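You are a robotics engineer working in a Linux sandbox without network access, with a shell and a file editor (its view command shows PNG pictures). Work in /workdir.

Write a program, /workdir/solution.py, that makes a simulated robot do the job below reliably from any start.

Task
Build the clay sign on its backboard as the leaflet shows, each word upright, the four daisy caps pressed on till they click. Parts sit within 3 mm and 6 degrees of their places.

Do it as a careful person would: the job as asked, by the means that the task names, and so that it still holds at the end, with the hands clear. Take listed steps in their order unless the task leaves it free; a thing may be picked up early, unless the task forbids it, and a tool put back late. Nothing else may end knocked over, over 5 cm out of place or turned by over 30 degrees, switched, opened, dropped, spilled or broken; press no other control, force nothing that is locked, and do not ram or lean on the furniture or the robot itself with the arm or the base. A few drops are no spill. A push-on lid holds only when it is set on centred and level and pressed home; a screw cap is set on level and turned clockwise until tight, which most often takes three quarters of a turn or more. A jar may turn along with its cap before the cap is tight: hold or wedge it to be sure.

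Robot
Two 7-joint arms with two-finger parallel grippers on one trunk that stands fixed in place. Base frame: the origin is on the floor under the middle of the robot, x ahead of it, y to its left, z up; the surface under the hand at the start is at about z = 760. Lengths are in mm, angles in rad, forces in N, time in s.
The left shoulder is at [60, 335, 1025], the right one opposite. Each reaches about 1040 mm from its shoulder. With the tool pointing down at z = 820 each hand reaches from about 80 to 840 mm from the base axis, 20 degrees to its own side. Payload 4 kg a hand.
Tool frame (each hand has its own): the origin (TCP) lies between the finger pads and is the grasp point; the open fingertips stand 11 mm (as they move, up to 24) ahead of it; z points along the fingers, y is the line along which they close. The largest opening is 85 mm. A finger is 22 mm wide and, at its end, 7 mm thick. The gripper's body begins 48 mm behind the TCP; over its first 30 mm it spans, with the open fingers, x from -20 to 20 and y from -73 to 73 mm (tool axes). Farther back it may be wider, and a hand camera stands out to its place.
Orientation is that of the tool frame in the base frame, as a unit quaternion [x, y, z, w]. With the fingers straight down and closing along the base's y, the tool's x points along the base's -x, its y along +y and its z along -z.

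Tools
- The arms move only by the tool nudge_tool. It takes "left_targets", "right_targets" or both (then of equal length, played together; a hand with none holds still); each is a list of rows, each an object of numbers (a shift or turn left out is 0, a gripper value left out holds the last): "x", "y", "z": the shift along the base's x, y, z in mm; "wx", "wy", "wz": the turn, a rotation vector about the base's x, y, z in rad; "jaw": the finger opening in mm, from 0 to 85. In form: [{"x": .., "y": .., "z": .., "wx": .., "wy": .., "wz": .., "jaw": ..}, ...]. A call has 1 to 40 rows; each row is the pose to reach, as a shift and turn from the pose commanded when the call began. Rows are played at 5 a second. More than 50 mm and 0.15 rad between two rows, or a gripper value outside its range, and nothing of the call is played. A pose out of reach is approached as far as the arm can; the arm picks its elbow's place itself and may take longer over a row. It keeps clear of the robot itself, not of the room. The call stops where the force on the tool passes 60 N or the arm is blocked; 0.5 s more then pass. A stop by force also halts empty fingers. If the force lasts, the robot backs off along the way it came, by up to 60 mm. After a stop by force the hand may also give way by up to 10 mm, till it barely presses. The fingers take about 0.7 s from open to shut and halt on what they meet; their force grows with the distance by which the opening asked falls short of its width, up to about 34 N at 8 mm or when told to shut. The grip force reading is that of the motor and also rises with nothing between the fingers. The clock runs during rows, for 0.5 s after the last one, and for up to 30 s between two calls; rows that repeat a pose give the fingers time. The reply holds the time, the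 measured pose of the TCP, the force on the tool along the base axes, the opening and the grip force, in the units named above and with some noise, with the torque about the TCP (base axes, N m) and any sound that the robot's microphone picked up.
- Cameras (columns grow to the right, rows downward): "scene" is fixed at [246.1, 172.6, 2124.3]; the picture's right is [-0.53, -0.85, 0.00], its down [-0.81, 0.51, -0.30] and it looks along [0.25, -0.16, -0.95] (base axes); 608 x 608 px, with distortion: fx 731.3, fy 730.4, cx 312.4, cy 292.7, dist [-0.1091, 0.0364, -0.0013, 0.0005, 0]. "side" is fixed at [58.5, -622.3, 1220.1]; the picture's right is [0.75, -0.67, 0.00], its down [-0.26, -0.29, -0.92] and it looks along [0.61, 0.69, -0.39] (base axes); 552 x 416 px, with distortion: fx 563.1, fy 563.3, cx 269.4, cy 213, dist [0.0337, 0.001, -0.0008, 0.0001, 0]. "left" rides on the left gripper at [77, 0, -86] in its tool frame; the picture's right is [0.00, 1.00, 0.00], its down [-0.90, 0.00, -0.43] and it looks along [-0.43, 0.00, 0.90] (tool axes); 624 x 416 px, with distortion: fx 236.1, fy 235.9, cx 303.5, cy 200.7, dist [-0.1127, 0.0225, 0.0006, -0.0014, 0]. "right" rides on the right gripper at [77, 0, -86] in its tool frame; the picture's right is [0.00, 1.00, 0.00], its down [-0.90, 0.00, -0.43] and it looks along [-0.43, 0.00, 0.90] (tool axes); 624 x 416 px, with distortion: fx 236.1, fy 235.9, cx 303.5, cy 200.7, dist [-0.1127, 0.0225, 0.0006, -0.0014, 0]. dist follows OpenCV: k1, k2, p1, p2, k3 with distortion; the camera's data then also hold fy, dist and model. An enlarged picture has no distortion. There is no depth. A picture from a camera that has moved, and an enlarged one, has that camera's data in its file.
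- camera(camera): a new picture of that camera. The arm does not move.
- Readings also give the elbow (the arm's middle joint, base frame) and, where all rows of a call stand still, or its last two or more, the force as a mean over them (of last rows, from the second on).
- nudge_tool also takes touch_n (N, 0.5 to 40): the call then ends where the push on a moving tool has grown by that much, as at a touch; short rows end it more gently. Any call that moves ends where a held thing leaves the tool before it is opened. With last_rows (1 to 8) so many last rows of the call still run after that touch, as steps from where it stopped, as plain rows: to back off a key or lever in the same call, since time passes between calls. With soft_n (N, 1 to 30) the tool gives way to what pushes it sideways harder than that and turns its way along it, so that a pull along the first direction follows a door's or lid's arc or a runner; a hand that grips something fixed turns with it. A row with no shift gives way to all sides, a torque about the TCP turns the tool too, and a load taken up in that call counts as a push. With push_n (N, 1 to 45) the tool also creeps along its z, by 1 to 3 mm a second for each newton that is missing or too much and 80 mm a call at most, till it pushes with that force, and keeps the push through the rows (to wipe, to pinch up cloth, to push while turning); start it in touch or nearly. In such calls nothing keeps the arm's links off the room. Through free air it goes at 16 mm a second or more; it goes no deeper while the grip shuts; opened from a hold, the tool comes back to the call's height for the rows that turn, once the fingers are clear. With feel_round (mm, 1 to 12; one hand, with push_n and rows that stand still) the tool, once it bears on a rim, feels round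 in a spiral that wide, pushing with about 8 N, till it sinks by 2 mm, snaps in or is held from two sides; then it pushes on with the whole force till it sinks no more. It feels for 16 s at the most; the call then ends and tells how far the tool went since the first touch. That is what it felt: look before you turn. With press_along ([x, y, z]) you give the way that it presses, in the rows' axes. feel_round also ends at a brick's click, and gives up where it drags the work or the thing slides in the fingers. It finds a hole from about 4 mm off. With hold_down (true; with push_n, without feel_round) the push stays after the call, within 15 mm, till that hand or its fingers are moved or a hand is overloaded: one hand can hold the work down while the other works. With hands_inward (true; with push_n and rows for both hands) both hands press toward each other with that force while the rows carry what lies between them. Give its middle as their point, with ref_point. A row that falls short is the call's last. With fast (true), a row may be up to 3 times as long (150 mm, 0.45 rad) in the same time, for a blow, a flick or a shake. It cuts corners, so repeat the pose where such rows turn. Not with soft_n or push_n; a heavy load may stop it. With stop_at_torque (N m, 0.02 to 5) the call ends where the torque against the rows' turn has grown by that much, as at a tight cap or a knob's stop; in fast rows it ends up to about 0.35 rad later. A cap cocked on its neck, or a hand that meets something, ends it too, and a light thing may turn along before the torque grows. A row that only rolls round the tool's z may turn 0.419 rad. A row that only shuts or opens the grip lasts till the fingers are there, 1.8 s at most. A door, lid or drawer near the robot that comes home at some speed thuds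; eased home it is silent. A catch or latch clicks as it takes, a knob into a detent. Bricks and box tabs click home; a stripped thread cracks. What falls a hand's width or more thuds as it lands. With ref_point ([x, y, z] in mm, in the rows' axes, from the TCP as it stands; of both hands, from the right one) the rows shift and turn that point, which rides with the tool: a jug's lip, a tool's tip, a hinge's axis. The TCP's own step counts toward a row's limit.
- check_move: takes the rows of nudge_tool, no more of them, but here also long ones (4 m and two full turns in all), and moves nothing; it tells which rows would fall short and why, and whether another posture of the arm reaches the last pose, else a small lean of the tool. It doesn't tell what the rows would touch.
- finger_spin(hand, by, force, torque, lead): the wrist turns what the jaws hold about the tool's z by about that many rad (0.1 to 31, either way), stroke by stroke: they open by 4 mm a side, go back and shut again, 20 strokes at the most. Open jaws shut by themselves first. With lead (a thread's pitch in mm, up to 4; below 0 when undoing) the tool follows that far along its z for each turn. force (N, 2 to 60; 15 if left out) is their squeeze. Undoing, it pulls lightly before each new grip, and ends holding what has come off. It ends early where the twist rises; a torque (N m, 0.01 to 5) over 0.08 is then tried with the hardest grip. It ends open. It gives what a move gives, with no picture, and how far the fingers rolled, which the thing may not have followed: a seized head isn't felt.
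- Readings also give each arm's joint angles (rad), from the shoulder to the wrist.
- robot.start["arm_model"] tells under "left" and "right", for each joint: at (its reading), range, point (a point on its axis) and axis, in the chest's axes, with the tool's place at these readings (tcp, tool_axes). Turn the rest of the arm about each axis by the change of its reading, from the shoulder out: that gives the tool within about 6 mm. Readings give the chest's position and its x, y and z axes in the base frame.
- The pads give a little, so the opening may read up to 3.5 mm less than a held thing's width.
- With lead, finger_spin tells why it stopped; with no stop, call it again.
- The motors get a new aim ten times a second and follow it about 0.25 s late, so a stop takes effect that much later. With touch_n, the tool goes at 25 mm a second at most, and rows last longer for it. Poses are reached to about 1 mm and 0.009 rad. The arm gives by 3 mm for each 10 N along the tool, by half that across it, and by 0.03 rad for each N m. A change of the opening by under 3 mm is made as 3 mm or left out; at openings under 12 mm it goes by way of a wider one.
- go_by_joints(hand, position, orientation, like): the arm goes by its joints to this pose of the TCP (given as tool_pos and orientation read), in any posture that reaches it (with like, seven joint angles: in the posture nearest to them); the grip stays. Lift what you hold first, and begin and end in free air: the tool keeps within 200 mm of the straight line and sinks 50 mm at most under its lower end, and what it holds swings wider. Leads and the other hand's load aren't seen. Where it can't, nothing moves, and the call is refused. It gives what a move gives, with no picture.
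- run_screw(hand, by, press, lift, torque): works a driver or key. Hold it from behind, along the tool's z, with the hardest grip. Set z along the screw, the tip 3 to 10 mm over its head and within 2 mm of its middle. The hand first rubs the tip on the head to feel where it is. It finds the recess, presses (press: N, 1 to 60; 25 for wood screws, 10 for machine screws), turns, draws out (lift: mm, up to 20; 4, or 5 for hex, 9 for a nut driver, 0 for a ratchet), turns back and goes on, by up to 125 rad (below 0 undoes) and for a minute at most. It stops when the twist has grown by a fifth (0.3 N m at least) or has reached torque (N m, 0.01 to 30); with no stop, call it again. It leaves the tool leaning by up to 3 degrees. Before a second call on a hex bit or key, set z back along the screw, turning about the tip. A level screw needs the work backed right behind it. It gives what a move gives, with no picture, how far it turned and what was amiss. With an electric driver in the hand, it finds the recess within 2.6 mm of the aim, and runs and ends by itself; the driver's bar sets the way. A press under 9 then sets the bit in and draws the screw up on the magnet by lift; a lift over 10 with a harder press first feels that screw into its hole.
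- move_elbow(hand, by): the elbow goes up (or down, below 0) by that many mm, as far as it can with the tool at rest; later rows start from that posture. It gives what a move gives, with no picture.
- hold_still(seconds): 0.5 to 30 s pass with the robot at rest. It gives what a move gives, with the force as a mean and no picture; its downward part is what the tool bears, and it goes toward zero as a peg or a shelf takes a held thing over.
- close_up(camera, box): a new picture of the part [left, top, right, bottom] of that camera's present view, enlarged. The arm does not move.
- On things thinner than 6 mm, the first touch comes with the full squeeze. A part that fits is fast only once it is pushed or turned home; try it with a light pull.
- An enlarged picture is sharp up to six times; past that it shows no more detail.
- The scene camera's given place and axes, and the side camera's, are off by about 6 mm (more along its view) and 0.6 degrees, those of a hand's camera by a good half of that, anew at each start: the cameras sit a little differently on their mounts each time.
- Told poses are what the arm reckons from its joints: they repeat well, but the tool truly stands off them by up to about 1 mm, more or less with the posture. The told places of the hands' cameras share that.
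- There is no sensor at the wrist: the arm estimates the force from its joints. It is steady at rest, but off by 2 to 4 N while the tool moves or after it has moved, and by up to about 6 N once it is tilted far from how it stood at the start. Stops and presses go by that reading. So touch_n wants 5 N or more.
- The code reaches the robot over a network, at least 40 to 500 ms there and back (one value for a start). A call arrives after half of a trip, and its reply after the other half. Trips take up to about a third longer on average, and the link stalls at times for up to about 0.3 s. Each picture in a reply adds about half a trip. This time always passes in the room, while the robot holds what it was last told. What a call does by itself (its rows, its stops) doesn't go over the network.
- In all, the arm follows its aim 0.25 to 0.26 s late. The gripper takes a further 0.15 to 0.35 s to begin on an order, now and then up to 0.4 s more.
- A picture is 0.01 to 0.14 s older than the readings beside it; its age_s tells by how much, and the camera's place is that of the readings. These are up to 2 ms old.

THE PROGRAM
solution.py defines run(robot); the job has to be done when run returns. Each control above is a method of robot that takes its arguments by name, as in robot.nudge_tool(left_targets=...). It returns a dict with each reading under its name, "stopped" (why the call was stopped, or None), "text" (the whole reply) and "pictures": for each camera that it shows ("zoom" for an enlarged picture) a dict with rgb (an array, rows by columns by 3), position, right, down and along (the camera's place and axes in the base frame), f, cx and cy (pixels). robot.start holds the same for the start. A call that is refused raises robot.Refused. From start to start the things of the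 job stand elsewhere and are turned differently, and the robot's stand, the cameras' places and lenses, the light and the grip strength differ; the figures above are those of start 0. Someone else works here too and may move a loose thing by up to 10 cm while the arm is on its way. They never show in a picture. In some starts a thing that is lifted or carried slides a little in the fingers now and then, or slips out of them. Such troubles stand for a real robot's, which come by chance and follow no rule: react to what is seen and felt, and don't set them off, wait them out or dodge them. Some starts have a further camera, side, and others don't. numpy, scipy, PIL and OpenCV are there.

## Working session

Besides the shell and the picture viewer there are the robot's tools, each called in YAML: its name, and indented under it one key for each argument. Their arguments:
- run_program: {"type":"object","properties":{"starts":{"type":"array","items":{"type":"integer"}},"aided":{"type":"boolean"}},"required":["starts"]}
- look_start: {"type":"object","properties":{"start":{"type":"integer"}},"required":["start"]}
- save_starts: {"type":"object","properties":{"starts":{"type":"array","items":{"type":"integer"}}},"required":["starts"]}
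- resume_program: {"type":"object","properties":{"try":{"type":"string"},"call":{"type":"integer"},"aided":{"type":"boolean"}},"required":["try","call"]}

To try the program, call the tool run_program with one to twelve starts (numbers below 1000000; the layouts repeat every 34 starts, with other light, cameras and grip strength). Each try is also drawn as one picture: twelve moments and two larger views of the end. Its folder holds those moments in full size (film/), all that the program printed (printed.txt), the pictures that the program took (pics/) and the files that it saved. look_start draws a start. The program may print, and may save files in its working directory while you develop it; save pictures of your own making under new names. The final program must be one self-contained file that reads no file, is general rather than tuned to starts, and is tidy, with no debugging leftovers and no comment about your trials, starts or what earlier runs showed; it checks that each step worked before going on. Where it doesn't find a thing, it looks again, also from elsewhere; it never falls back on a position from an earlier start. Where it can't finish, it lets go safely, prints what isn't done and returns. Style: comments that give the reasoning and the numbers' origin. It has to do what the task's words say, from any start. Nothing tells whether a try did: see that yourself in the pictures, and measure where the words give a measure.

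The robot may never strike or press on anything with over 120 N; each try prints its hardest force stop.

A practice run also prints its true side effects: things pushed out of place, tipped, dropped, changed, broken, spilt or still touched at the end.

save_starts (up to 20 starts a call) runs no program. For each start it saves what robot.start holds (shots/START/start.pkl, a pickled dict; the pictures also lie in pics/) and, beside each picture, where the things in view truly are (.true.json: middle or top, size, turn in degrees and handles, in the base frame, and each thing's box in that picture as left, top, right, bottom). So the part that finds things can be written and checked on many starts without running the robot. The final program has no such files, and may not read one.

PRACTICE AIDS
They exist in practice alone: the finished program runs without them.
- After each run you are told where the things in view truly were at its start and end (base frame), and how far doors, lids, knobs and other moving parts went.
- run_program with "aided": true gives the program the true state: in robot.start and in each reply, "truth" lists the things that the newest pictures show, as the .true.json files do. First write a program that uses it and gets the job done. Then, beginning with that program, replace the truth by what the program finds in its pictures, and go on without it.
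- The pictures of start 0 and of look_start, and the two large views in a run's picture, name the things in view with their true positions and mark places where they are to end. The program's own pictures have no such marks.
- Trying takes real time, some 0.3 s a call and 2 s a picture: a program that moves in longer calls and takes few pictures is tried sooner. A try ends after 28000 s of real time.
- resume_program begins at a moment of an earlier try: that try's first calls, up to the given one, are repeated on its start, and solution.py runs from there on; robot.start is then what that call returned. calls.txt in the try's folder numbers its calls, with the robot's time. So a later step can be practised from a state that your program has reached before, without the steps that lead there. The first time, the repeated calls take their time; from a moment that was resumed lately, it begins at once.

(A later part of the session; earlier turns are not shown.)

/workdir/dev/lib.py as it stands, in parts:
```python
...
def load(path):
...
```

```bash
cd /workdir; ls runs/009_start4 runs/009_start2; grep '^>>' runs/009_start4/log.txt | cut -c1-260 | grep -v "^>> pressed" | head -120
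```

```text
runs/009_start2:
calls.txt
film
film.png
log.txt
pics
printed.txt
replies.pkl
solution.py

runs/009_start4:
calls.txt
film
film.png
log.txt
pics
printed.txt
replies.pkl
solution.py
>> board [479.86 -39.53 780.94] leaflet [706.15 -39.92 759.94] [('long frame strip', array([640.68, -46.14, 773.44])), ('long frame strip', array([592.68, -40.14, 773.44])), ('one-tree tile', array([500.22, 152.7 , 776.14])), ('two-tree tile', array([635.82, 1
>> PLAN long frame strip [592.84 -39.28 772.9 ] [0.02 0.   1.  ] ('left', 0.0, array([-14.  ,   0.  ,  22.34]), np.float64(6.5), 'lower long strip', np.float64(0.23274324516750813))
>> pre-grasp 0.7384715025820882 [-0.3  -0.84  0.28  0.01  0.   -0.  ]
>> lower left left -0.08133024724111237 None [-0.5  1.1  1.7]
>> gripped 14.1 14 [-1.1  0.8  1.7]
>> sight 0.7904005134457602 [ 0.34  0.46 -0.28  0.04  1.77 -0.12] 0.8896382156101508 [-0.11 -0.96 -0.08  0.01  0.   -0.2 ]
>> aligned [ 0.33 -0.07  0.11 -0.16 -0.06  0.22]
>> lower left left 1.010574853684716 None [0.4 0.3 3.3]
>> verify lower long strip 0.9267363950416565 [-0.13 -1.03 -1.23  0.31 -0.03 -0.51]
>> PLAN long frame strip [640.74 -44.15 772.85] [0.01 0.   1.  ] ('right', 0.0, array([-14.  ,   0.  ,  22.34]), np.float64(6.5), 'upper long strip', np.float64(0.2085834669613235))
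>> pre-grasp 0.8407223098266304 [ 0.04 -0.05  0.17  0.    0.   -0.  ]
>> lower right left -0.4310243956144859 None [0.9 0.1 2. ]
>> gripped 14.1 14 [0.8 0.  2.1]
>> sight 0.8073927603366058 [-0.44 -0.36 -0.28  0.    1.85  0.18] 0.8842941751320166 [ 0.35  0.36 -0.01  0.   -0.01  0.04]
>> aligned [-1.19 -0.43  0.21 -0.02  0.07 -0.12]
>> lower right left 1.710113776020762 None [ 0.3 -0.8  5.2]
>> verify upper long strip 0.9233661407832948 [ 0.06 -0.36 -1.   -0.04 -0.67  0.28]
>> PLAN short frame strip [ 603.1  -325.6   772.63] [-0.01  0.02  1.  ] ('right', 0.0, array([ 0.  ,  0.  , 22.34]), np.float64(6.5), 'short strip 1', np.float64(0.4025877940563423))
>> pre-grasp 0.9636875164072907 [-0.01 -0.2   0.16  0.01  0.   -0.  ]
>> lower right left -0.2646532342160981 None [ 1.3 -1.2  1.2]
>> gripped 14.1 14 [ 1.3 -1.2  1.3]
>> sight 0.9251513106884935 [ 0.58  0.41 -0.5   0.5   0.08 -0.07] 0.8629154747947076 [-0.3   0.45 -0.15 -0.01  0.01 -0.04]
>> aligned [-0.93 -0.28  0.29 -0.15  0.    0.19]
>> lower right left 0.08773070867346178 None [1.1 0.4 1.2]
>> verify short strip 1 0.9037160074095556 [-0.46 -0.27 -1.16  0.4  -0.2   0.18]
>> PLAN short frame strip [ 556.19 -282.52  772.52] [-0.    0.01  1.  ] ('right', 0.0, array([ 0.  ,  0.  , 22.34]), np.float64(6.5), 'short strip 2', np.float64(0.395820781751152))
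>> pre-grasp 0.9704926063091792 [-0.04 -0.3   0.26  0.01  0.   -0.  ]
>> lower right left 0.3400092152610341 None [ 2.3 -0.9  2.9]
>> gripped 14.1 14 [ 2.3 -0.9  2.9]
>> sight 0.9225631643368832 [ 1.19  0.27 -0.86  0.26 -0.18 -0.5 ] 0.8542421272750571 [-0.25 -0.04 -0.57 -0.03  0.   -0.05]
>> aligned [-0.74 -0.01  0.11 -0.22  0.23 -0.06]
>> lower right left 0.7055274684145161 None [0.8 0.5 1.7]
>> verify short strip 2 0.9492945717023004 [ 0.48  0.02 -0.44 -0.26 -0.14 -0.07]
>> PLAN short frame strip [ 378.98 -142.36  772.55] [-0.02  0.01  1.  ] ('left', 0.0, array([ 0.  ,  0.  , 22.34]), np.float64(6.5), 'short strip 3', np.float64(0.4337992161968531))
>> pre-grasp 0.957035121155965 [-0.41 -0.82  0.07  0.01  0.   -0.  ]
>> lower left left 0.5189814860150364 None [-0.7  0.4  2.2]
>> gripped 14.1 14 [-0.7  0.4  2.2]
>> sight 0.8308365538027345 [ 1.33 -0.14 -0.77 -0.14  0.28  0.1 ] 0.8903995022277027 [-0.02 -0.62 -0.23  0.01 -0.   -0.26]
>> aligned [-0.36 -0.15  0.51 -0.07 -0.2   0.22]
>> lower left left 0.21306190261987012 None [-1.1 -0.4  3.1]
>> verify short strip 3 0.9103110535694899 [-0.59 -0.01 -1.31 -0.11 -0.19 -0.15]
>> PLAN short frame strip [ 543.94 -219.5   772.7 ] [0.   0.01 1.  ] ('right', 0.0, array([ 0.  ,  0.  , 22.34]), np.float64(6.5), 'short strip 4', np.float64(0.27030540179991913))
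>> pre-grasp 0.9687243979005205 [ 0.21  0.05  0.08  0.01  0.   -0.  ]
>> lower right left 0.25553772454384216 None [ 0.8 -0.9  1.1]
>> gripped 14.1 14 [ 0.8 -0.9  1.1]
>> sight 0.9323733055888488 [ 0.25 -0.08 -0.77  0.02  0.55  0.2 ] 0.9271237690131549 [ 0.13 -0.44 -0.11 -0.   -0.   -0.07]
>> aligned [-0.77 -0.16  0.39  0.36 -0.13  0.16]
>> lower right left 0.390623982726197 None [ 1.3 -1.8  1.8]
>> verify short strip 4 0.9588192684310333 [-0.88 -0.24 -1.2   0.16  0.33  0.3 ]
>> PLAN one-tree tile [499.87 152.93 776.46] [-0.   -0.02  1.  ] ('left', 0.0, array([ 0.  ,  0.  , 21.15]), np.float64(5.7272727272727275), 'one-tree tile', np.float64(1.605190081747466))
>> pre-grasp 0.9471825825339325 [ 0.03 -0.38  0.21 -0.   -0.   -0.  ]
>> lower left left 0.3924601506837462 None [-1.4 -0.5  1.8]
>> gripped 55.1 55 [-1.2 -0.7  1.5]
>> sight 0.9187423302382604 [ 0.43  0.28 -0.45 -0.24  0.39  0.1 ] 0.8843502133053572 [ 0.03 -0.36 -0.42 -0.01 -0.   -0.05]
>> aligned [-0.66  0.2  -0.03 -0.03 -0.03 -0.16]
>> lower left left 0.1658364949242923 None [0.2 0.  0.5]
>> verify one-tree tile 0.9613190338738118 [-0.69 -0.33  0.32  0.33 -0.14 -0.17]
>> PLAN two-tree tile [636.03 142.9  776.54] [-0.   -0.01  1.  ] ('left', 0.0, array([ 0.  ,  0.  , 21.15]), np.float64(5.7272727272727275), 'two-tree tile', np.float64(1.60504257655519))
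>> pre-grasp 0.9606026801157332 [ 0.12  0.1   0.64 -0.01  0.01 -0.  ]
>> lower left left -0.19455683335286267 None [-0.6 -0.2  1.8]
>> gripped 55.1 55 [-0.6 -0.3  1.8]
>> sight 0.9166944939621333 [-0.18 -0.01 -0.25 -0.32 -0.42  0.31] 0.930370863943007 [ 0.07  0.   -0.38  0.01 -0.   -0.1 ]
>> aligned [-0.35 -0.18  0.32  0.17 -0.29  0.09]
>> lower left left -0.27739264598619684 None [-1.   0.4  1. ]
>> verify two-tree tile 0.96896991709521 [-0.82  0.04  0.01  0.59 -0.1   0.37]
>> PLAN three-tree tile [390.91 208.18 776.03] [-0.   -0.01  1.  ] ('left', 0.0, array([ 0.  ,  0.  , 21.15]), np.float64(5.7272727272727275), 'three-tree tile', np.float64(1.6051270306098737))
>> pre-grasp 0.9522354897407567 [ 0.15 -0.41  0.69  0.   -0.   -0.  ]
>> lower left left 0.5152477363479875 None [-0.7  0.8  1.5]
>> gripped 55.1 55 [-0.3  1.   1.2]
>> sight 0.9301504585892091 [ 0.63 -0.17 -0.46 -0.27  0.32  0.05] 0.7583856231897749 [-0.62 -0.74 -0.09  0.01  0.    0.12]
>> aligned [-1.13 -0.31  0.37 -0.07 -0.2  -0.24]
>> lower left left 0.47250004011345936 None [-0.1 -0.3  1.9]
>> verify three-tree tile 0.9700586595353051 [-1.1  -1.6   0.4   0.3   0.29 -0.08]
>> PLAN daisy cap [ 664.24 -243.63  774.05] [-0.  0.  1.] ('right', 0.0, array([ 0.  ,  0.  , 22.27]), np.float64(7.0), 'lower left cap', np.float64(1.5582351764780286e-05))
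>> pre-grasp 0.9816699285712276 [-0.05  0.07 -0.13 -0.    0.   -0.  ]
>> lower right left -0.018536423478963115 None [ 1.5 -0.2 -0.8]
>> gripped 17.8 18 [ 1.8  0.  -1. ]
>> sight 0.7446067883189225 [ 0.55  0.09 -0.02  0.21  0.14 -0.  ] 0.8739566099748158 [ 0.19  0.47 -0.23 -0.01 -0.    0.05]
>> aligned [-0.16 -0.07  0.79  0.06  0.11  0.14]
>> lower right left 1.489780505764429 None [ 1.3 -1.5  3.2]
>> verify lower left cap 0.9016536937914819 [-0.23  0.21 -0.13 -0.3   0.66 77.49]
>> PLAN daisy cap [ 357.26 -329.72  764.72] [ 0. -0.  1.] ('right', -6.999999999999997, array([ 2.  ,  0.  , 22.27]), np.float64(7.5), 'lower right cap', np.float64(0.5522353987480411))
>> pre-grasp 0.9726181401607106 [-0.66 -0.09  0.11 -0.    0.    0.  ]
>> lower right left -0.6670949559148767 None [1.7 0.  0.1]
>> gripped 17.8 18 [1.7 0.  0.1]
>> sight 0.7835402186039122 [-0.4  -0.02 -0.43  0.07 -0.88 -0.01] 0.979584306821305 [ 0.08  0.02  0.02 -0.    0.    0.05]
>> aligned [ 0.12  0.31 -0.28 -0.01  0.05 -0.  ]
>> lower right left 1.3189422473506056 None [ 1.  -1.3  4.1]
>> verify lower right cap 0.9218598865365519 [ 0.22  0.42  1.27  0.12  0.73 63.67]
>> PLAN daisy cap [ 443.   -327.71  773.88] [-0. -0.  1.] ('right', 0.0, array([ 0.  ,  0.  , 22.27]), np.float64(7.0), 'upper left cap', np.float64(2.5080166968789062e-05))
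>> pre-grasp 0.9824206510807816 [ 0.13 -0.05 -0.1  -0.    0.01 -0.  ]
>> lower right left -0.14963915753628498 None [ 1.6 -2.  -0.3]
>> gripped 18.1 18 [ 1.6 -2.  -0.3]
>> sight 0.7792736118745074 [ 0.54 -0.17 -0.14  0.18  0.03 -0.  ] 0.8459541512984059 [ 0.71  0.92 -0.05 -0.   -0.    0.12]
>> aligned [ 0.02 -1.06 -0.27  0.5   0.11 -0.02]
>> lower right left 1.427612183602605 None [ 1.6 -3.3  3.6]
>> verify upper left cap 0.9718125383104245 [ 0.84  0.87  1.05  0.15  0.26 31.28]
>> PLAN daisy cap [ 459.11 -293.52  773.77] [-0.    0.01  1.  ] ('right', 0.0, array([ 0.  ,  0.  , 22.27]), np.float64(7.0), 'upper right cap', np.float64(3.43415368775784e-05))
>> pre-grasp 0.9806974069173993 [-0.28  0.17  0.02  0.    0.    0.  ]
>> lower right left 0.25805514743524327 None [ 1.2 -2.3  1. ]
>> gripped 18.1 18 [ 1.2 -2.3  1. ]
>> sight 0.7452040051393493 [ 0.75  0.13  0.04  0.07  0.16 -0.  ] 0.8773720491194074 [-0.05  0.93 -0.18  0.01 -0.    0.09]
>> aligned [ 0.33 -0.32 -0.12  0.09  0.33  0.18]
>> lower right left 0.8826584614624835 None [ 0.4 -0.8  1.7]
>> verify upper right cap 0.9470210234512602 [ 1.38  0.86  1.37 -0.47  0.05 48.96]
```

View /workdir/runs/009_start4/film.png

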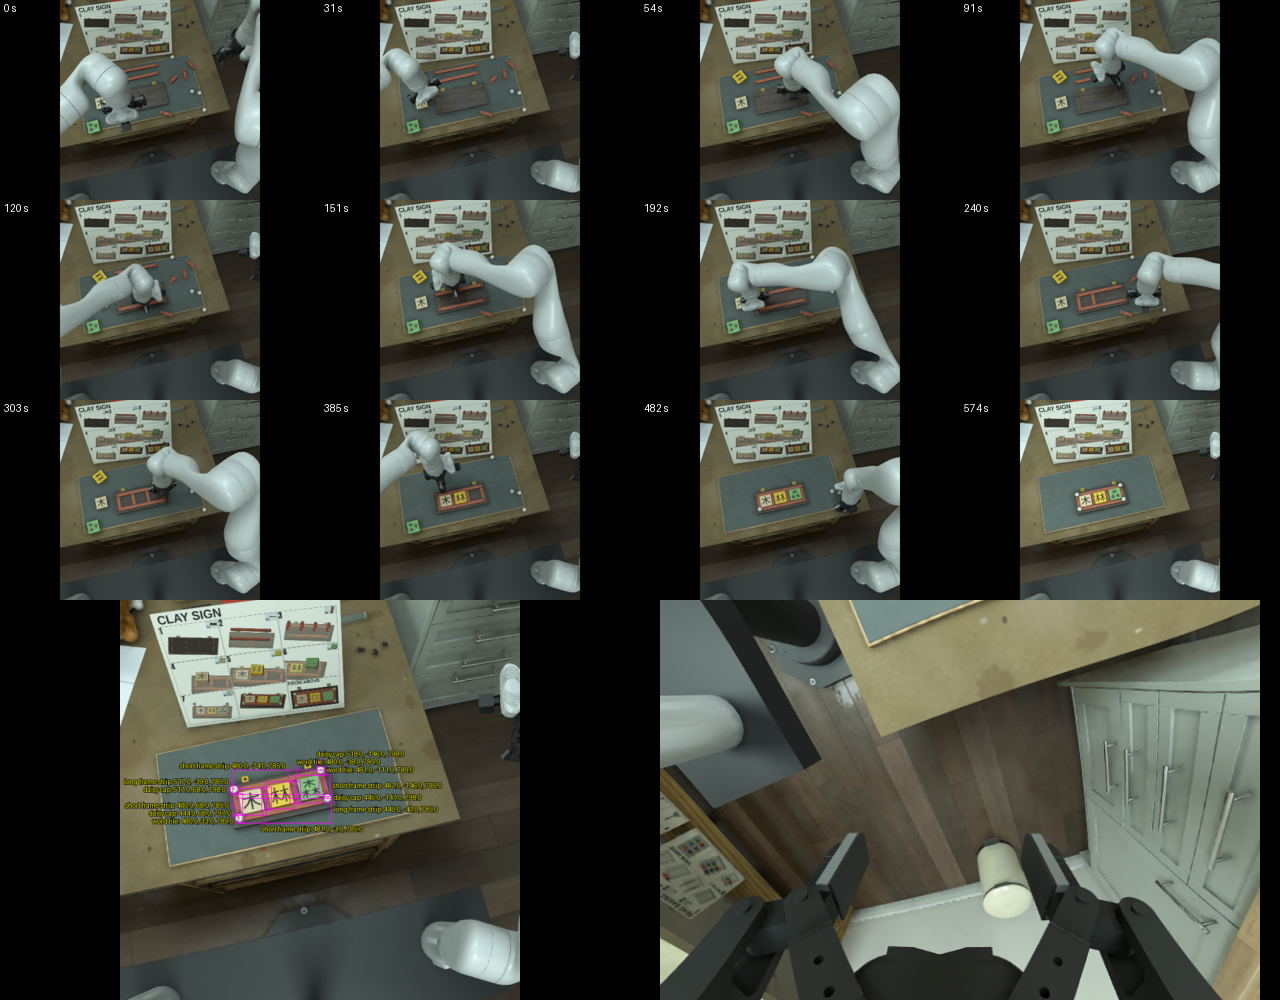

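```bash
cd /workdir; grep -n -B6 -A3 "^>> pressed" runs/009_start4/log.txt | cut -c1-420 | head -24; grep -n -i "click\|sound\|heard" runs/009_start4/log.txt | cut -c1-100 | head; python3 - <<'EOF'
import pickle
f=open('/workdir/runs/009_start4/replies.pkl','rb')
try:
    while 1:
        n,k,r=pickle.load(f)
        if 'push_n' in k: print({a:b for a,b in r.items() if not a.startswith(('left','chest','pictures'))}); print()
except EOFError: pass
EOF
```

```text
509-   [443.4, 67.9, 828.5] [2.1, -1.1, 1.0] [0.22, 0.25, 0.23] 17.8 18.4 [0.611, 0.824, -0.354, 1.395, 0.316, 0.983, 1.065] | clock: 449.4 / right joints allow a turn about the tool's z of: [5.061, -2.443]
510-#256 nudge_tool {'right_targets': (8, {'x': 0.0, 'y': 0.0, 'z': -10.0, 'wx': -0.0, 'wy': -0.0, 'wz': -0.0}), 'touch_n': 6.0}
511-   [443.3, 68.2, 819.5] [1.3, -1.5, 3.2] [0.44, 0.17, 0.08] 17.8 18.9 [0.613, 0.838, -0.351, 1.401, 0.321, 0.963, 1.059] | clock: 451.6 / right joints allow a turn about the tool's z of: [5.061, -2.443]
512->> lower right left 1.489780505764429 None [ 1.3 -1.5  3.2]
513-#257 nudge_tool {'right_targets': (10, {'x': 0.0, 'y': 0.0, 'z': 0.0, 'wx': -0.0, 'wy': -0.0, 'wz': -0.0}), 'push_n': 40}
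514-   [443.5, 68.7, 813.8] [-8.0, -10.9, 40.2] [0.16, 0.01, 0.15] 17.8 19.4 [0.62, 0.845, -0.344, 1.408, 0.33, 0.946, 1.049] | clock: 454.2 / right joints allow a turn about the tool's z of: [5.061, -2.443] / heard: snap
515:>> pressed -4.210219494235616 {'stopped': None, 'text': "clock: 454.2\nleft_tool_pos: [428.3, 498.6, 1030.7]\nleft_orientation: [0.82, -0.572, 0.001, -0.002]\nleft_contact_force: [-1.4, 1.4, 0.4]\nleft_mean force: [-1.28, 1.4, 0.47]\nleft_moment: [-0.15, -0.19, 0.13]\nleft_finger_gap: 85.1\nleft_gripper_force: 0.0\nleft_joint angles: [-0.506, 0.255, -0.094, 1.616, 0.024, 1.269, 1.625]\nleft_elbow: [148.9, 385.9, 
516-#258 nudge_tool {'right_targets': (4, {'x': 0.0, 'y': 0.0, 'z': 0.0, 'wx': -0.0, 'wy': -0.0, 'wz': -0.0, 'jaw': 24.0})}
517-   [443.0, 68.4, 814.0] [0.7, -2.2, 0.7] [0.49, -0.04, 0.15] 24.1 0.0 [0.62, 0.841, -0.344, 1.412, 0.332, 0.944, 1.047] | clock: 456.8 / right joints allow a turn about the tool's z of: [5.061, -2.443]
518-#259 nudge_tool {'right_targets': (3, {'x': 0.0, 'y': 0.0, 'z': 30.0, 'wx': -0.0, 'wy': -0.0, 'wz': -0.0})}
--
557-   [444.8, -146.5, 826.0] [1.0, -1.6, 0.6] [0.48, 0.13, 0.12] 17.8 18.5 [0.48, 0.625, 0.077, 1.777, -0.082, 0.848, -0.089] | clock: 487.6 / right joints allow a turn about the tool's z of: [3.84, -4.189]
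558-#279 nudge_tool {'right_targets': (8, {'x': 0.0, 'y': 0.0, 'z': -10.0, 'wx': 0.0, 'wy': -0.0, 'wz': -0.0}), 'touch_n': 6.0}
559-   [444.5, -146.6, 817.8] [1.0, -1.3, 4.1] [0.32, 0.16, 0.15] 17.8 18.6 [0.478, 0.639, 0.075, 1.785, -0.084, 0.826, -0.087] | clock: 489.8 / right joints allow a turn about the tool's z of: [3.84, -4.189]
560->> lower right left 1.3189422473506056 None [ 1.  -1.3  4.1]
561-#280 nudge_tool {'right_targets': (10, {'x': 0.0, 'y': 0.0, 'z': 0.0, 'wx': -0.0, 'wy': 0.0, 'wz': -0.0}), 'push_n': 40}
562-   [445.6, -146.3, 814.6] [-3.9, -6.5, 40.1] [0.59, 0.06, 0.23] 17.8 18.6 [0.473, 0.639, 0.07, 1.803, -0.087, 0.791, -0.082] | clock: 492.3 / right joints allow a turn about the tool's z of: [3.84, -4.189]
563:>> pressed -1.8810577526493262 {'stopped': None, 'text': "clock: 492.3\nleft_tool_pos: [428.7, 498.9, 1030.6]\nleft_orientation: [0.82, -0.572, 0.001, -0.001]\nleft_contact_force: [-0.4, 0.5, 1.4]\nleft_mean force: [-0.27, 0.6, 1.32]\nleft_moment: [0.04, 0.04, 0.09]\nleft_finger_gap: 85.1\nleft_gripper_force: 0.0\nleft_joint angles: [-0.506, 0.255, -0.094, 1.616, 0.024, 1.269, 1.625]\nleft_elbow: [148.9, 385.9, 1
564-#281 nudge_tool {'right_targets': (4, {'x': 0.0, 'y': 0.0, 'z': 0.0, 'wx': -0.0, 'wy': 0.0, 'wz': -0.0, 'jaw': 24.0})}
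565-   [446.0, -146.5, 815.0] [1.3, -1.0, 0.1] [0.38, 0.15, 0.11] 24.1 0.1 [0.473, 0.635, 0.07, 1.803, -0.086, 0.792, -0.082] | clock: 494.9 / right joints allow a turn about the tool's z of: [3.84, -4.189]
566-#282 nudge_tool {'right_targets': (3, {'x': 0.0, 'y': 0.0, 'z': 30.0, 'wx': 0.0, 'wy': -0.0, 'wz': -0.0})}
--
605-   [515.2, 67.7, 826.7] [1.2, -3.2, -0.3] [0.58, 0.17, 0.18] 18.1 18.5 [0.759, 0.897, 0.093, 1.173, -0.082, 1.075, -0.136] | clock: 520.5 / right joints allow a turn about the tool's z of: [3.316, -3.665]
606-#302 nudge_tool {'right_targets': (8, {'x': 0.0, 'y': 0.0, 'z': -10.0, 'wx': 0.0, 'wy': 0.0, 'wz': 0.0}), 'touch_n': 6.0}
514:   [443.5, 68.7, 813.8] [-8.0, -10.9, 40.2] [0.16, 0.01, 0.15] 17.8 19.4 [0.62, 0.845, -0.344, 1
515:>> pressed -4.210219494235616 {'stopped': None, 'text': "clock: 454.2\nleft_tool_pos: [428.3, 49
{'stopped': None, 'text': "clock: 454.2\nleft_tool_pos: [428.3, 498.6, 1030.7]\nleft_orientation: [0.82, -0.572, 0.001, -0.002]\nleft_contact_force: [-1.4, 1.4, 0.4]\nleft_mean force: [-1.28, 1.4, 0.47]\nleft_moment: [-0.15, -0.19, 0.13]\nleft_finger_gap: 85.1\nleft_gripper_force: 0.0\nleft_joint angles: [-0.506, 0.255, -0.094, 1.616, 0.024, 1.269, 1.625]\nleft_elbow: [148.9, 385.9, 1432.0]\nright_tool_pos: [443.5, 68.7, 813.8]\nright_orientation: [0.498, 0.867, -0.001, 0.005]\nright_contact_force: [-8.0, -10.9, 40.2]\nright_mean force: [-6.31, -9.2, 31.94]\nright_moment: [0.16, 0.01, 0.15]\nright_finger_gap: 17.8\nright_gripper_force: 19.4\nright_joint angles: [0.62, 0.845, -0.344, 1.408, 0.33, 0.946, 1.049]\nright_elbow: [318.1, -152.8, 1306.0]\nright joints allow a turn about the tool's z of: [5.061, -2.443]\nchest position: [-0.6, -0.2, 1024.9]\nchest axes: [[1.0, 0.0, 0.0008], [0.0, 1.0, 0.0003], [-0.0008, -0.0003, 1.0]]\nheard: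 snap", 'clock': 454.2, 'right_tool_pos': [443.5, 68.7, 813.8], 'right_orientation': [0.498, 0.867, -0.001, 0.005], 'right_contact_force': [-8.0, -10.9, 40.2], 'right_mean force': [-6.31, -9.2, 31.94], 'right_moment': [0.16, 0.01, 0.15], 'right_finger_gap': 17.8, 'right_gripper_force': 19.4, 'right_joint angles': [0.62, 0.845, -0.344, 1.408, 0.33, 0.946, 1.049], 'right_elbow': [318.1, -152.8, 1306.0], "right joints allow a turn about the tool's z of": [5.061, -2.443], 'heard': 'snap'}

{'stopped': None, 'text': "clock: 492.3\nleft_tool_pos: [428.7, 498.9, 1030.6]\nleft_orientation: [0.82, -0.572, 0.001, -0.001]\nleft_contact_force: [-0.4, 0.5, 1.4]\nleft_mean force: [-0.27, 0.6, 1.32]\nleft_moment: [0.04, 0.04, 0.09]\nleft_finger_gap: 85.1\nleft_gripper_force: 0.0\nleft_joint angles: [-0.506, 0.255, -0.094, 1.616, 0.024, 1.269, 1.625]\nleft_elbow: [148.9, 385.9, 1432.0]\nright_tool_pos: [445.6, -146.3, 814.6]\nright_orientation: [0.99, 0.135, -0.045, 0.003]\nright_contact_force: [-3.9, -6.5, 40.1]\nright_mean force: [-3.51, -5.73, 34.38]\nright_moment: [0.59, 0.06, 0.23]\nright_finger_gap: 17.8\nright_gripper_force: 18.6\nright_joint angles: [0.473, 0.639, 0.07, 1.803, -0.087, 0.791, -0.082]\nright_elbow: [285.9, -220.9, 1361.8]\nright joints allow a turn about the tool's z of: [3.84, -4.189]\nchest position: [-0.7, 0.1, 1024.8]\nchest axes: [[1.0, 0.0, 0.0007], [0.0, 1.0, -0.0001], [-0.0007, 0.0001, 1.0]]", 'clock': 492.3, 'right_tool_pos': [445.6, -146.3, 814.6], 'right_orientation': [0.99, 0.135, -0.045, 0.003], 'right_contact_force': [-3.9, -6.5, 40.1], 'right_mean force': [-3.51, -5.73, 34.38], 'right_moment': [0.59, 0.06, 0.23], 'right_finger_gap': 17.8, 'right_gripper_force': 18.6, 'right_joint angles': [0.473, 0.639, 0.07, 1.803, -0.087, 0.791, -0.082], 'right_elbow':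 [285.9, -220.9, 1361.8], "right joints allow a turn about the tool's z of": [3.84, -4.189]}

{'stopped': None, 'text': "clock: 525.2\nleft_tool_pos: [428.1, 498.5, 1030.6]\nleft_orientation: [0.82, -0.572, 0.001, -0.002]\nleft_contact_force: [-1.1, 0.4, 1.3]\nleft_mean force: [-1.17, 0.4, 1.27]\nleft_moment: [0.0, -0.19, 0.01]\nleft_finger_gap: 85.1\nleft_gripper_force: 0.1\nleft_joint angles: [-0.506, 0.255, -0.094, 1.616, 0.024, 1.269, 1.625]\nleft_elbow: [149.0, 386.0, 1432.0]\nright_tool_pos: [517.0, 69.1, 813.9]\nright_orientation: [0.966, 0.26, 0.002, 0.0]\nright_contact_force: [-7.5, -10.9, 40.5]\nright_mean force: [-5.52, -9.14, 31.74]\nright_moment: [0.11, 0.27, 0.29]\nright_finger_gap: 18.1\nright_gripper_force: 19.9\nright_joint angles: [0.757, 0.916, 0.089, 1.18, -0.082, 1.047, -0.138]\nright_elbow: [306.9, -104.0, 1279.9]\nright joints allow a turn about the tool's z of: [3.491, -3.84]\nchest position: [-0.8, -0.4, 1024.7]\nchest axes: [[1.0, 0.0, 0.0009], [0.0, 1.0, 0.0003], [-0.0009, -0.0003, 1.0]]", 'clock': 525.2, 'right_tool_pos': [517.0, 69.1, 813.9], 'right_orientation': [0.966, 0.26, 0.002, 0.0], 'right_contact_force': [-7.5, -10.9, 40.5], 'right_mean force': [-5.52, -9.14, 31.74], 'right_moment': [0.11, 0.27, 0.29], 'right_finger_gap': 18.1, 'right_gripper_force': 19.9, 'right_joint angles': [0.757, 0.916, 0.089, 1.18, -0.082, 1.047, -0.138], 'right_elbow': [306.9, -104.0, 1279.9], "right joints allow a turn about the tool's z of": [3.491, -3.84]}

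{'stopped': None, 'text': "clock: 563.4\nleft_tool_pos: [428.2, 499.0, 1030.7]\nleft_orientation: [0.82, -0.572, 0.001, -0.002]\nleft_contact_force: [-1.0, 0.3, 0.1]\nleft_mean force: [-1.12, 0.34, 0.07]\nleft_moment: [0.0, -0.14, 0.06]\nleft_finger_gap: 85.1\nleft_gripper_force: 0.0\nleft_joint angles: [-0.506, 0.255, -0.094, 1.616, 0.024, 1.269, 1.625]\nleft_elbow: [149.1, 386.2, 1432.2]\nright_tool_pos: [517.6, -146.2, 814.1]\nright_orientation: [0.496, 0.868, 0.0, 0.0]\nright_contact_force: [-9.4, -5.3, 39.8]\nright_mean force: [-7.72, -4.59, 32.33]\nright_moment: [0.21, 0.1, 0.23]\nright_finger_gap: 17.8\nright_gripper_force: 19.6\nright_joint angles: [0.194, 0.73, -0.295, 1.648, 0.272, 0.806, 1.496]\nright_elbow: [335.1, -282.0, 1340.0]\nright joints allow a turn about the tool's z of: [5.585, -2.269]\nchest position: [-1.0, -0.0, 1024.8]\nchest axes: [[1.0, 0.0, 0.0009], [0.0, 1.0, -0.0001], [-0.0009, 0.0001, 1.0]]", 'clock': 563.4, 'right_tool_pos': [517.6, -146.2, 814.1], 'right_orientation': [0.496, 0.868, 0.0, 0.0], 'right_contact_force': [-9.4, -5.3, 39.8], 'right_mean force': [-7.72, -4.59, 32.33], 'right_moment': [0.21, 0.1, 0.23], 'right_finger_gap': 17.8, 'right_gripper_force': 19.6, 'right_joint angles': [0.194, 0.73, -0.295, 1.648, 0.272, 0.806, 1.496], 'right_elbow': [335.1, -282.0, 1340.0], "right joints allow a turn about the tool's z of": [5.585, -2.269]}
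```

```bash
cd /workdir; grep -n '^>>' runs/009_start2/log.txt | cut -c1-200 | grep -v ">> pressed" | head -34
```

```text
55:>> board [580.14  59.88 780.83] leaflet [803.85  53.63 759.83] [('long frame strip', array([692.04,  57.53, 773.33])), ('long frame strip', array([740.04,  57.53, 773.33])), ('two-tree tile', array
67:>> PLAN long frame strip [692.55  54.18 773.16] [-0.05 -0.01  1.  ] ('left', 0.0, array([-14.  ,   0.  ,  22.34]), np.float64(6.5), 'lower long strip', np.float64(0.47131253279312013))
71:>> pre-grasp 0.45780168221233775 [-0.06 -0.13  0.06 -0.01  0.    0.  ]
76:>> lower left left 0.09743546651247925 None [-0.5  0.2  0.8]
79:>> gripped 14.1 14 [-0.9  0.9  0.6]
83:>> sight 0.4673022118503056 [-1.11  0.28 -0.28  0.02  3.33 -0.2 ] 0.8729459891206485 [-0.74  0.01  0.06 -0.    0.01 -0.1 ]
86:>> aligned [ 0.77  0.98 -0.05 -0.21 -0.05  0.01]
91:>> lower left left 17.553150553539126 stopped in row 2 (left hand): the force on the tool changed by as much as was asked; the commanded pose now lies on the row's line, as far along as the tool go
102:>> verify lower long strip 0.4552963675007593 [-2.57  5.15 10.91  0.    2.72 -0.17]
112:>> PLAN long frame strip [740.66  55.01 773.21] [-0.06 -0.    1.  ] ('left', 0.0, array([-14.  ,   0.  ,  22.34]), np.float64(6.5), 'upper long strip', np.float64(1.961403431478678))
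118:>> pre-grasp 0.7835890652882213 [-0.07 -0.02  0.13  0.   -0.   -0.  ]
123:>> lower left left 0.0340631264006106 None [-0.5  1.   1.9]
126:>> gripped 14.1 14 [-0.1  1.   2. ]
129:>> SETBACK the left hand did not get through (stopped in row 4 (left hand): the held thing left the tool; the commanded pose is now the measured one)
157:>> PLAN long frame strip [742.71  56.85 772.94] [-0.03 -0.    1.  ] ('left', 0.0, array([-14.  ,   0.  ,  22.34]), np.float64(6.5), 'upper long strip', np.float64(2.2462581799032213))
161:>> pre-grasp 0.6555698311717748 [-0.15  0.13  0.11  0.   -0.    0.  ]
166:>> lower left left -0.7205000765595742 None [-0.9 -0.9  2.4]
169:>> gripped 14.4 14 [-1.4 -0.9  2. ]
173:>> sight 0.7912745088883083 [-0.84  0.53 -0.3   0.07  2.59 -0.28] 0.7055042249198785 [-0.54  0.14  0.14 -0.   -0.   -0.12]
176:>> aligned [-0.27 -0.16  0.11  0.14 -0.29 -0.05]
183:>> lower left left 1.2136578105513536 None [-0.6  1.3  6.9]
194:>> verify upper long strip 0.9178942278902724 [-0.36  0.08 -0.51  0.14  0.37 -0.51]
206:>> PLAN short frame strip [ 654.84 -244.01  768.64] [ 0.   -0.42  0.91] ('right', -6.999999999999997, array([-4.  ,  0.  , 23.34]), np.float64(6.068181818181818), 'short strip 2', np.float64(1.808
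210:>> pre-grasp 0.9494162665572852 [-0.13  0.36  0.34  0.01  0.01  0.  ]
215:>> lower right left -0.33755037860191806 None [1.  0.1 1. ]
218:>> gripped 14.4 14 [1.2 0.2 0.9]
224:>> sight 0.6964340691407686 [-0.05  0.3  -0.23  0.35 -0.28  0.1 ] 0.6706029414850392 [ 0.25 -0.13 -0.34 -0.02  0.    0.  ]
227:>> aligned [ 0.01 -0.17 -0.88 -0.1  -0.19  0.31]
232:>> lower right left -0.08226758247872112 None [ 1.5  1.1 -0.4]
243:>> verify short strip 2 0.8915908228687351 [ 0.35 -0.28 -1.68 -1.63  0.48  0.85]
253:>> PLAN short frame strip [ 581.71 -242.79  769.46] [-0.   -0.29  0.96] ('right', -6.999999999999997, array([ 2.  ,  0.  , 23.34]), np.float64(5.295454545454546), 'short strip 3', np.float64(1.767
257:>> pre-grasp 0.9583084645231844 [-0.56  0.31  0.2   0.02  0.01  0.01]
262:>> lower right left -0.34993821031832795 None [ 1.3  0.7 -0.3]
265:>> gripped 14.1 14 [ 1.1  0.6 -0.4]
```

View /workdir/runs/009_start2/film.png

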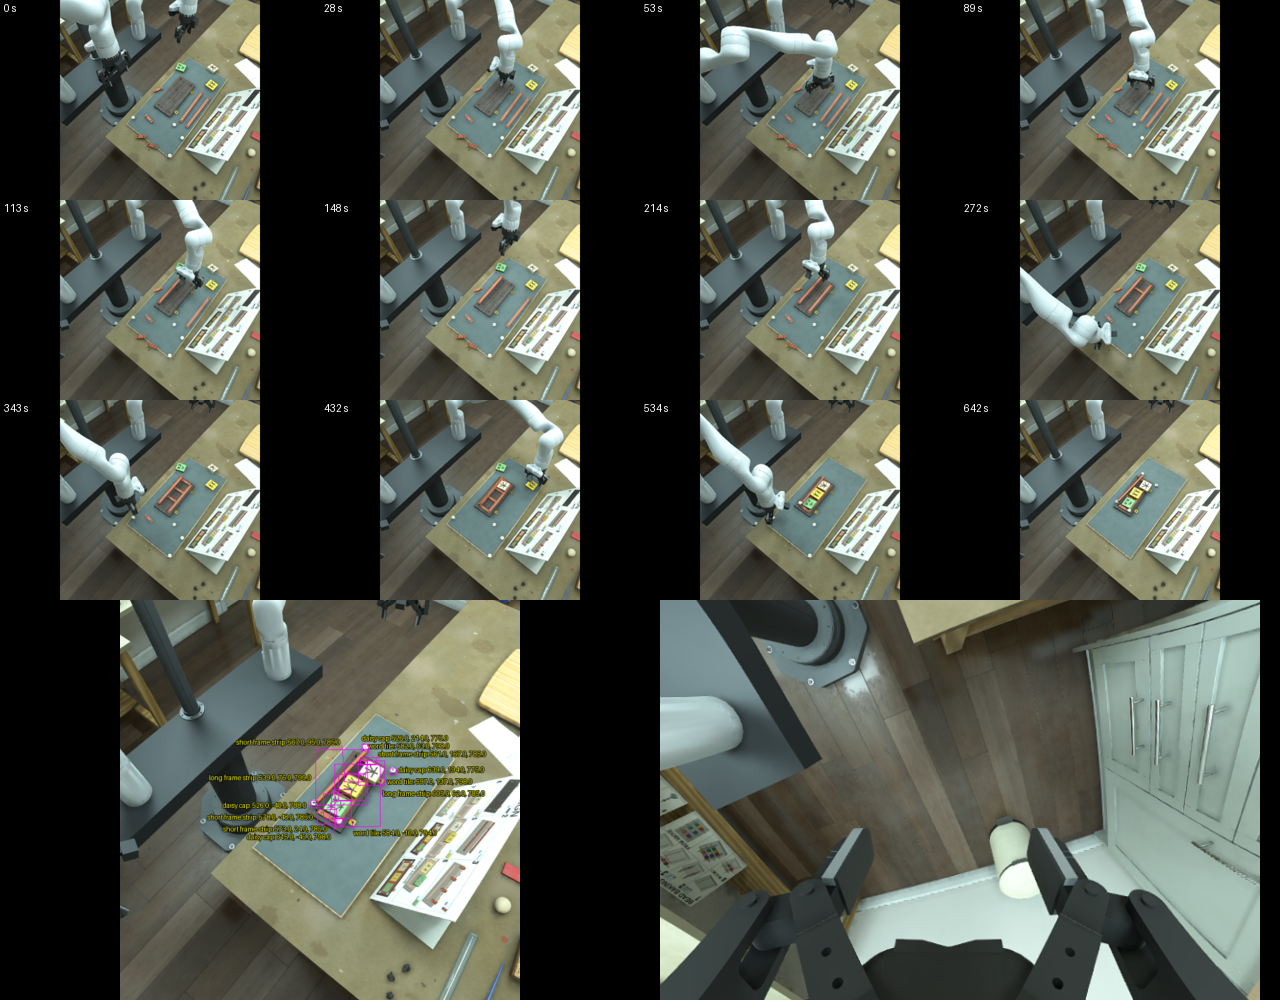

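```bash
cd /workdir; ls -la --time-style=full-iso runs/009_start2/{solution.py,log.txt} runs/009_start4/log.txt | cut -c30-; ls runs/009_start2/pics | wc -l; du -sh runs/009_start2; df -h . | tail -1; sed -n 56,92p runs/009_start2/log.txt | cut -c1-200; ls runs/009_start2/pics | head -60 | tr '\n' ' '
```

```text
72 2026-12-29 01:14:56.282205867 +0000 runs/009_start2/log.txt
02 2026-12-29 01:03:03.465456845 +0000 runs/009_start2/solution.py
54 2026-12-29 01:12:48.990300595 +0000 runs/009_start4/log.txt
230
122M	runs/009_start2
/dev/vda        252G  3.2G   78G   4% /
#34 nudge_tool {'right_targets': (16, {'x': -263.06, 'y': -384.512, 'z': 46.956, 'wx': 0.094, 'wy': 0.133, 'wz': -1.906})}
   [429.9, -500.4, 1030.4] [0.9, -0.6, 0.4] [0.12, 0.25, -0.09] 84.8 0.2 [-0.616, 0.269, -0.236, 1.604, 0.063, 1.278, 1.595] | clock: 83.4 / right joints allow a turn about the tool's z of: [4.887, -1
#35 nudge_tool {'left_targets': (14, {'x': 299.018, 'y': -354.453, 'z': -171.023, 'wx': -0.057, 'wy': -0.127, 'wz': 0.025, 'jaw': 85.0})}
   [729.1, 146.2, 859.1] [0.5, 1.2, 0.5] [-0.09, 0.13, 0.14] 85.1 0.1 [0.155, 1.005, -0.279, 0.873, 0.239, 1.15, 0.822] | clock: 86.9 / left joints allow a turn about the tool's z of: [2.443, -4.363]
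#36 close_up {'camera': 'left', 'box': [216, 0, 595, 288]}
#37 nudge_tool {'left_targets': (6, {'x': -138.695, 'y': -55.188, 'z': -14.762, 'wx': -0.0, 'wy': 0.0, 'wz': 0.0, 'jaw': 85.0})}
   [590.0, 91.3, 844.0] [0.5, 0.6, 1.4] [0.02, 0.11, 0.04] 85.1 0.0 [0.271, 0.763, -0.264, 1.45, 0.255, 0.82, 0.583] | clock: 89.0 / left joints allow a turn about the tool's z of: [2.967, -4.538]
#38 close_up {'camera': 'left', 'box': [40, 0, 412, 288]}
#39 nudge_tool {'left_targets': (5, {'x': 95.862, 'y': -34.13, 'z': -10.979, 'wx': 0.0, 'wy': -0.0, 'wz': -0.0, 'jaw': 85.0})}
   [686.1, 56.8, 833.2] [0.0, 0.7, 0.7] [-0.12, -0.13, 0.02] 85.1 0.0 [0.305, 0.998, -0.257, 0.974, 0.25, 1.056, 0.654] | clock: 90.9 / left joints allow a turn about the tool's z of: [2.618, -4.189]
#40 close_up {'camera': 'left', 'box': [127, 0, 512, 354]}
>> PLAN long frame strip [692.55  54.18 773.16] [-0.05 -0.01  1.  ] ('left', 0.0, array([-14.  ,   0.  ,  22.34]), np.float64(6.5), 'lower long strip', np.float64(0.47131253279312013))
#41 nudge_tool {'left_targets': (7, {'x': 5.476, 'y': -16.172, 'z': 7.56, 'wx': 0.093, 'wy': 0.068, 'wz': -0.355, 'jaw': 26.0})}
   [692.2, 40.6, 840.4] [0.1, 0.7, 0.5] [-0.1, -0.02, 0.12] 25.9 0.1 [0.351, 1.114, -0.307, 0.689, 0.312, 1.319, 0.997] | clock: 94.4 / left joints allow a turn about the tool's z of: [2.269, -4.363]
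#42 close_up {'camera': 'left', 'box': [261, 28, 365, 343]}
>> pre-grasp 0.45780168221233775 [-0.06 -0.13  0.06 -0.01  0.    0.  ]
#43 nudge_tool {'left_targets': (8, {'x': 0.0, 'y': 0.0, 'z': -35.394, 'wx': 0.0, 'wy': -0.0, 'wz': -0.0}), 'touch_n': 6.0}
   [692.4, 40.7, 805.6] [1.1, -1.2, 2.5] [0.24, 0.05, 0.11] 25.9 0.0 [0.347, 1.147, -0.3, 0.731, 0.318, 1.248, 0.988] | clock: 97.0 / left joints allow a turn about the tool's z of: [2.269, -4.363]
#44 nudge_tool {'left_targets': (8, {'x': 0.0, 'y': 0.0, 'z': -10.0, 'wx': -0.0, 'wy': 0.0, 'wz': 0.0}), 'touch_n': 6.0}
   [692.2, 41.0, 795.5] [-0.5, 0.2, 0.8] [-0.1, -0.11, 0.06] 25.9 0.0 [0.347, 1.157, -0.298, 0.742, 0.319, 1.227, 0.984] | clock: 99.2 / left joints allow a turn about the tool's z of: [2.269, -4.363]
>> lower left left 0.09743546651247925 None [-0.5  0.2  0.8]
#45 nudge_tool {'left_targets': (4, {'x': 0.0, 'y': 0.0, 'z': 0.0, 'wx': 0.0, 'wy': 0.0, 'wz': 0.0, 'jaw': 6.0})}
   [692.2, 41.0, 795.4] [-0.9, 0.9, 0.6] [-0.23, -0.13, 0.03] 14.1 20.0 [0.347, 1.157, -0.298, 0.742, 0.319, 1.227, 0.984] | clock: 101.1 / left joints allow a turn about the tool's z of: [2.269, -4.3
>> gripped 14.1 14 [-0.9  0.9  0.6]
#46 nudge_tool {'left_targets': (10, {'x': -147.528, 'y': 6.661, 'z': 35.226, 'wx': -0.008, 'wy': 0.046, 'wz': -0.009})}
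   [544.7, 47.7, 830.6] [-0.4, 0.0, 1.6] [-0.08, -0.17, 0.12] 14.1 19.6 [0.344, 0.827, -0.333, 1.372, 0.291, 0.984, 0.831] | clock: 103.7 / left joints allow a turn about the tool's z of: [2.618, -4.7
#47 close_up {'camera': 'left', 'box': [176, 0, 446, 404]}
>> sight 0.4673022118503056 [-1.11  0.28 -0.28  0.02  3.33 -0.2 ] 0.8729459891206485 [-0.74  0.01  0.06 -0.    0.01 -0.1 ]
#48 nudge_tool {'left_targets': (3, {'x': -0.504, 'y': -2.296, 'z': -1.082, 'wx': 0.058, 'wy': 0.001, 'wz': -0.005})}
   [544.4, 45.4, 829.5] [1.2, 1.4, 1.9] [-0.18, 0.14, 0.16] 14.1 19.9 [0.393, 0.845, -0.305, 1.33, 0.316, 1.038, 0.798] | clock: 105.3 / left joints allow a turn about the tool's z of: [2.618, -4.712]
>> aligned [ 0.77  0.98 -0.05 -0.21 -0.05  0.01]
#49 nudge_tool {'left_targets': (7, {'x': 0.0, 'y': 0.0, 'z': -10.0, 'wx': 0.0, 'wy': 0.0, 'wz': 0.0}), 'touch_n': 6.0}
   [544.0, 45.8, 824.2] [1.4, -0.1, 3.2] [0.12, 0.1, 0.24] 14.1 19.6 [0.389, 0.85, -0.305, 1.342, 0.316, 1.019, 0.798] | clock: 107.4 / left joints allow a turn about the tool's z of: [2.618, -4.712] 
#50 nudge_tool {'left_targets': (2, {'x': -0.37, 'y': -1.378, 'z': -7.653, 'wx': 0.0, 'wy': 0.0, 'wz': 0.0}), 'touch_n': 6.0}
   [544.8, 44.6, 824.1] [-0.8, 1.7, 2.5] [-0.28, -0.13, 0.19] 14.1 19.7 [0.398, 0.852, -0.3, 1.335, 0.321, 1.025, 0.791] | clock: 108.6 / left joints allow a turn about the tool's z of: [2.618, -4.712
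>> lower left left 17.553150553539126 stopped in row 2 (left hand): the force on the tool changed by as much as was asked; the commanded pose now lies on the row's line, as far along as the tool got [
#51 nudge_tool {'left_targets': (4, {'x': 0.0, 'y': 0.0, 'z': 0.0, 'wx': 0.0, 'wy': 0.0, 'wz': 0.0, 'jaw': 20.0})}
000_left.json 000_left.png 000_right.json 000_right.png 000_scene.json 000_scene.png 000_side.json 000_side.png 006_zoom.json 006_zoom.png 008_zoom.json 008_zoom.png 012_zoom.json 012_zoom.png 014_zoom.json 014_zoom.png 020_zoom.json 020_zoom.png 022_zoom.json 022_zoom.png 026_zoom.json 026_zoom.png 029_zoom.json 029_zoom.png 033_zoom.json 033_zoom.png 035_zoom.json 035_zoom.png 041_zoom.json 041_zoom.png 043_zoom.json 043_zoom.png 047_zoom.json 047_zoom.png 050_zoom.json 050_zoom.png 052_zoom.json 052_zoom.png 055_zoom.json 055_zoom.png 061_zoom.json 061_zoom.png 070_zoom.json 070_zoom.png 072_zoom.json 072_zoom.png 074_zoom.json 074_zoom.png 077_zoom.json 077_zoom.png 079_zoom.json 079_zoom.png 083_zoom.json 083_zoom.png 092_zoom.json 092_zoom.png 094_zoom.json 094_zoom.png 098_zoom.json 098_zoom.png 
```

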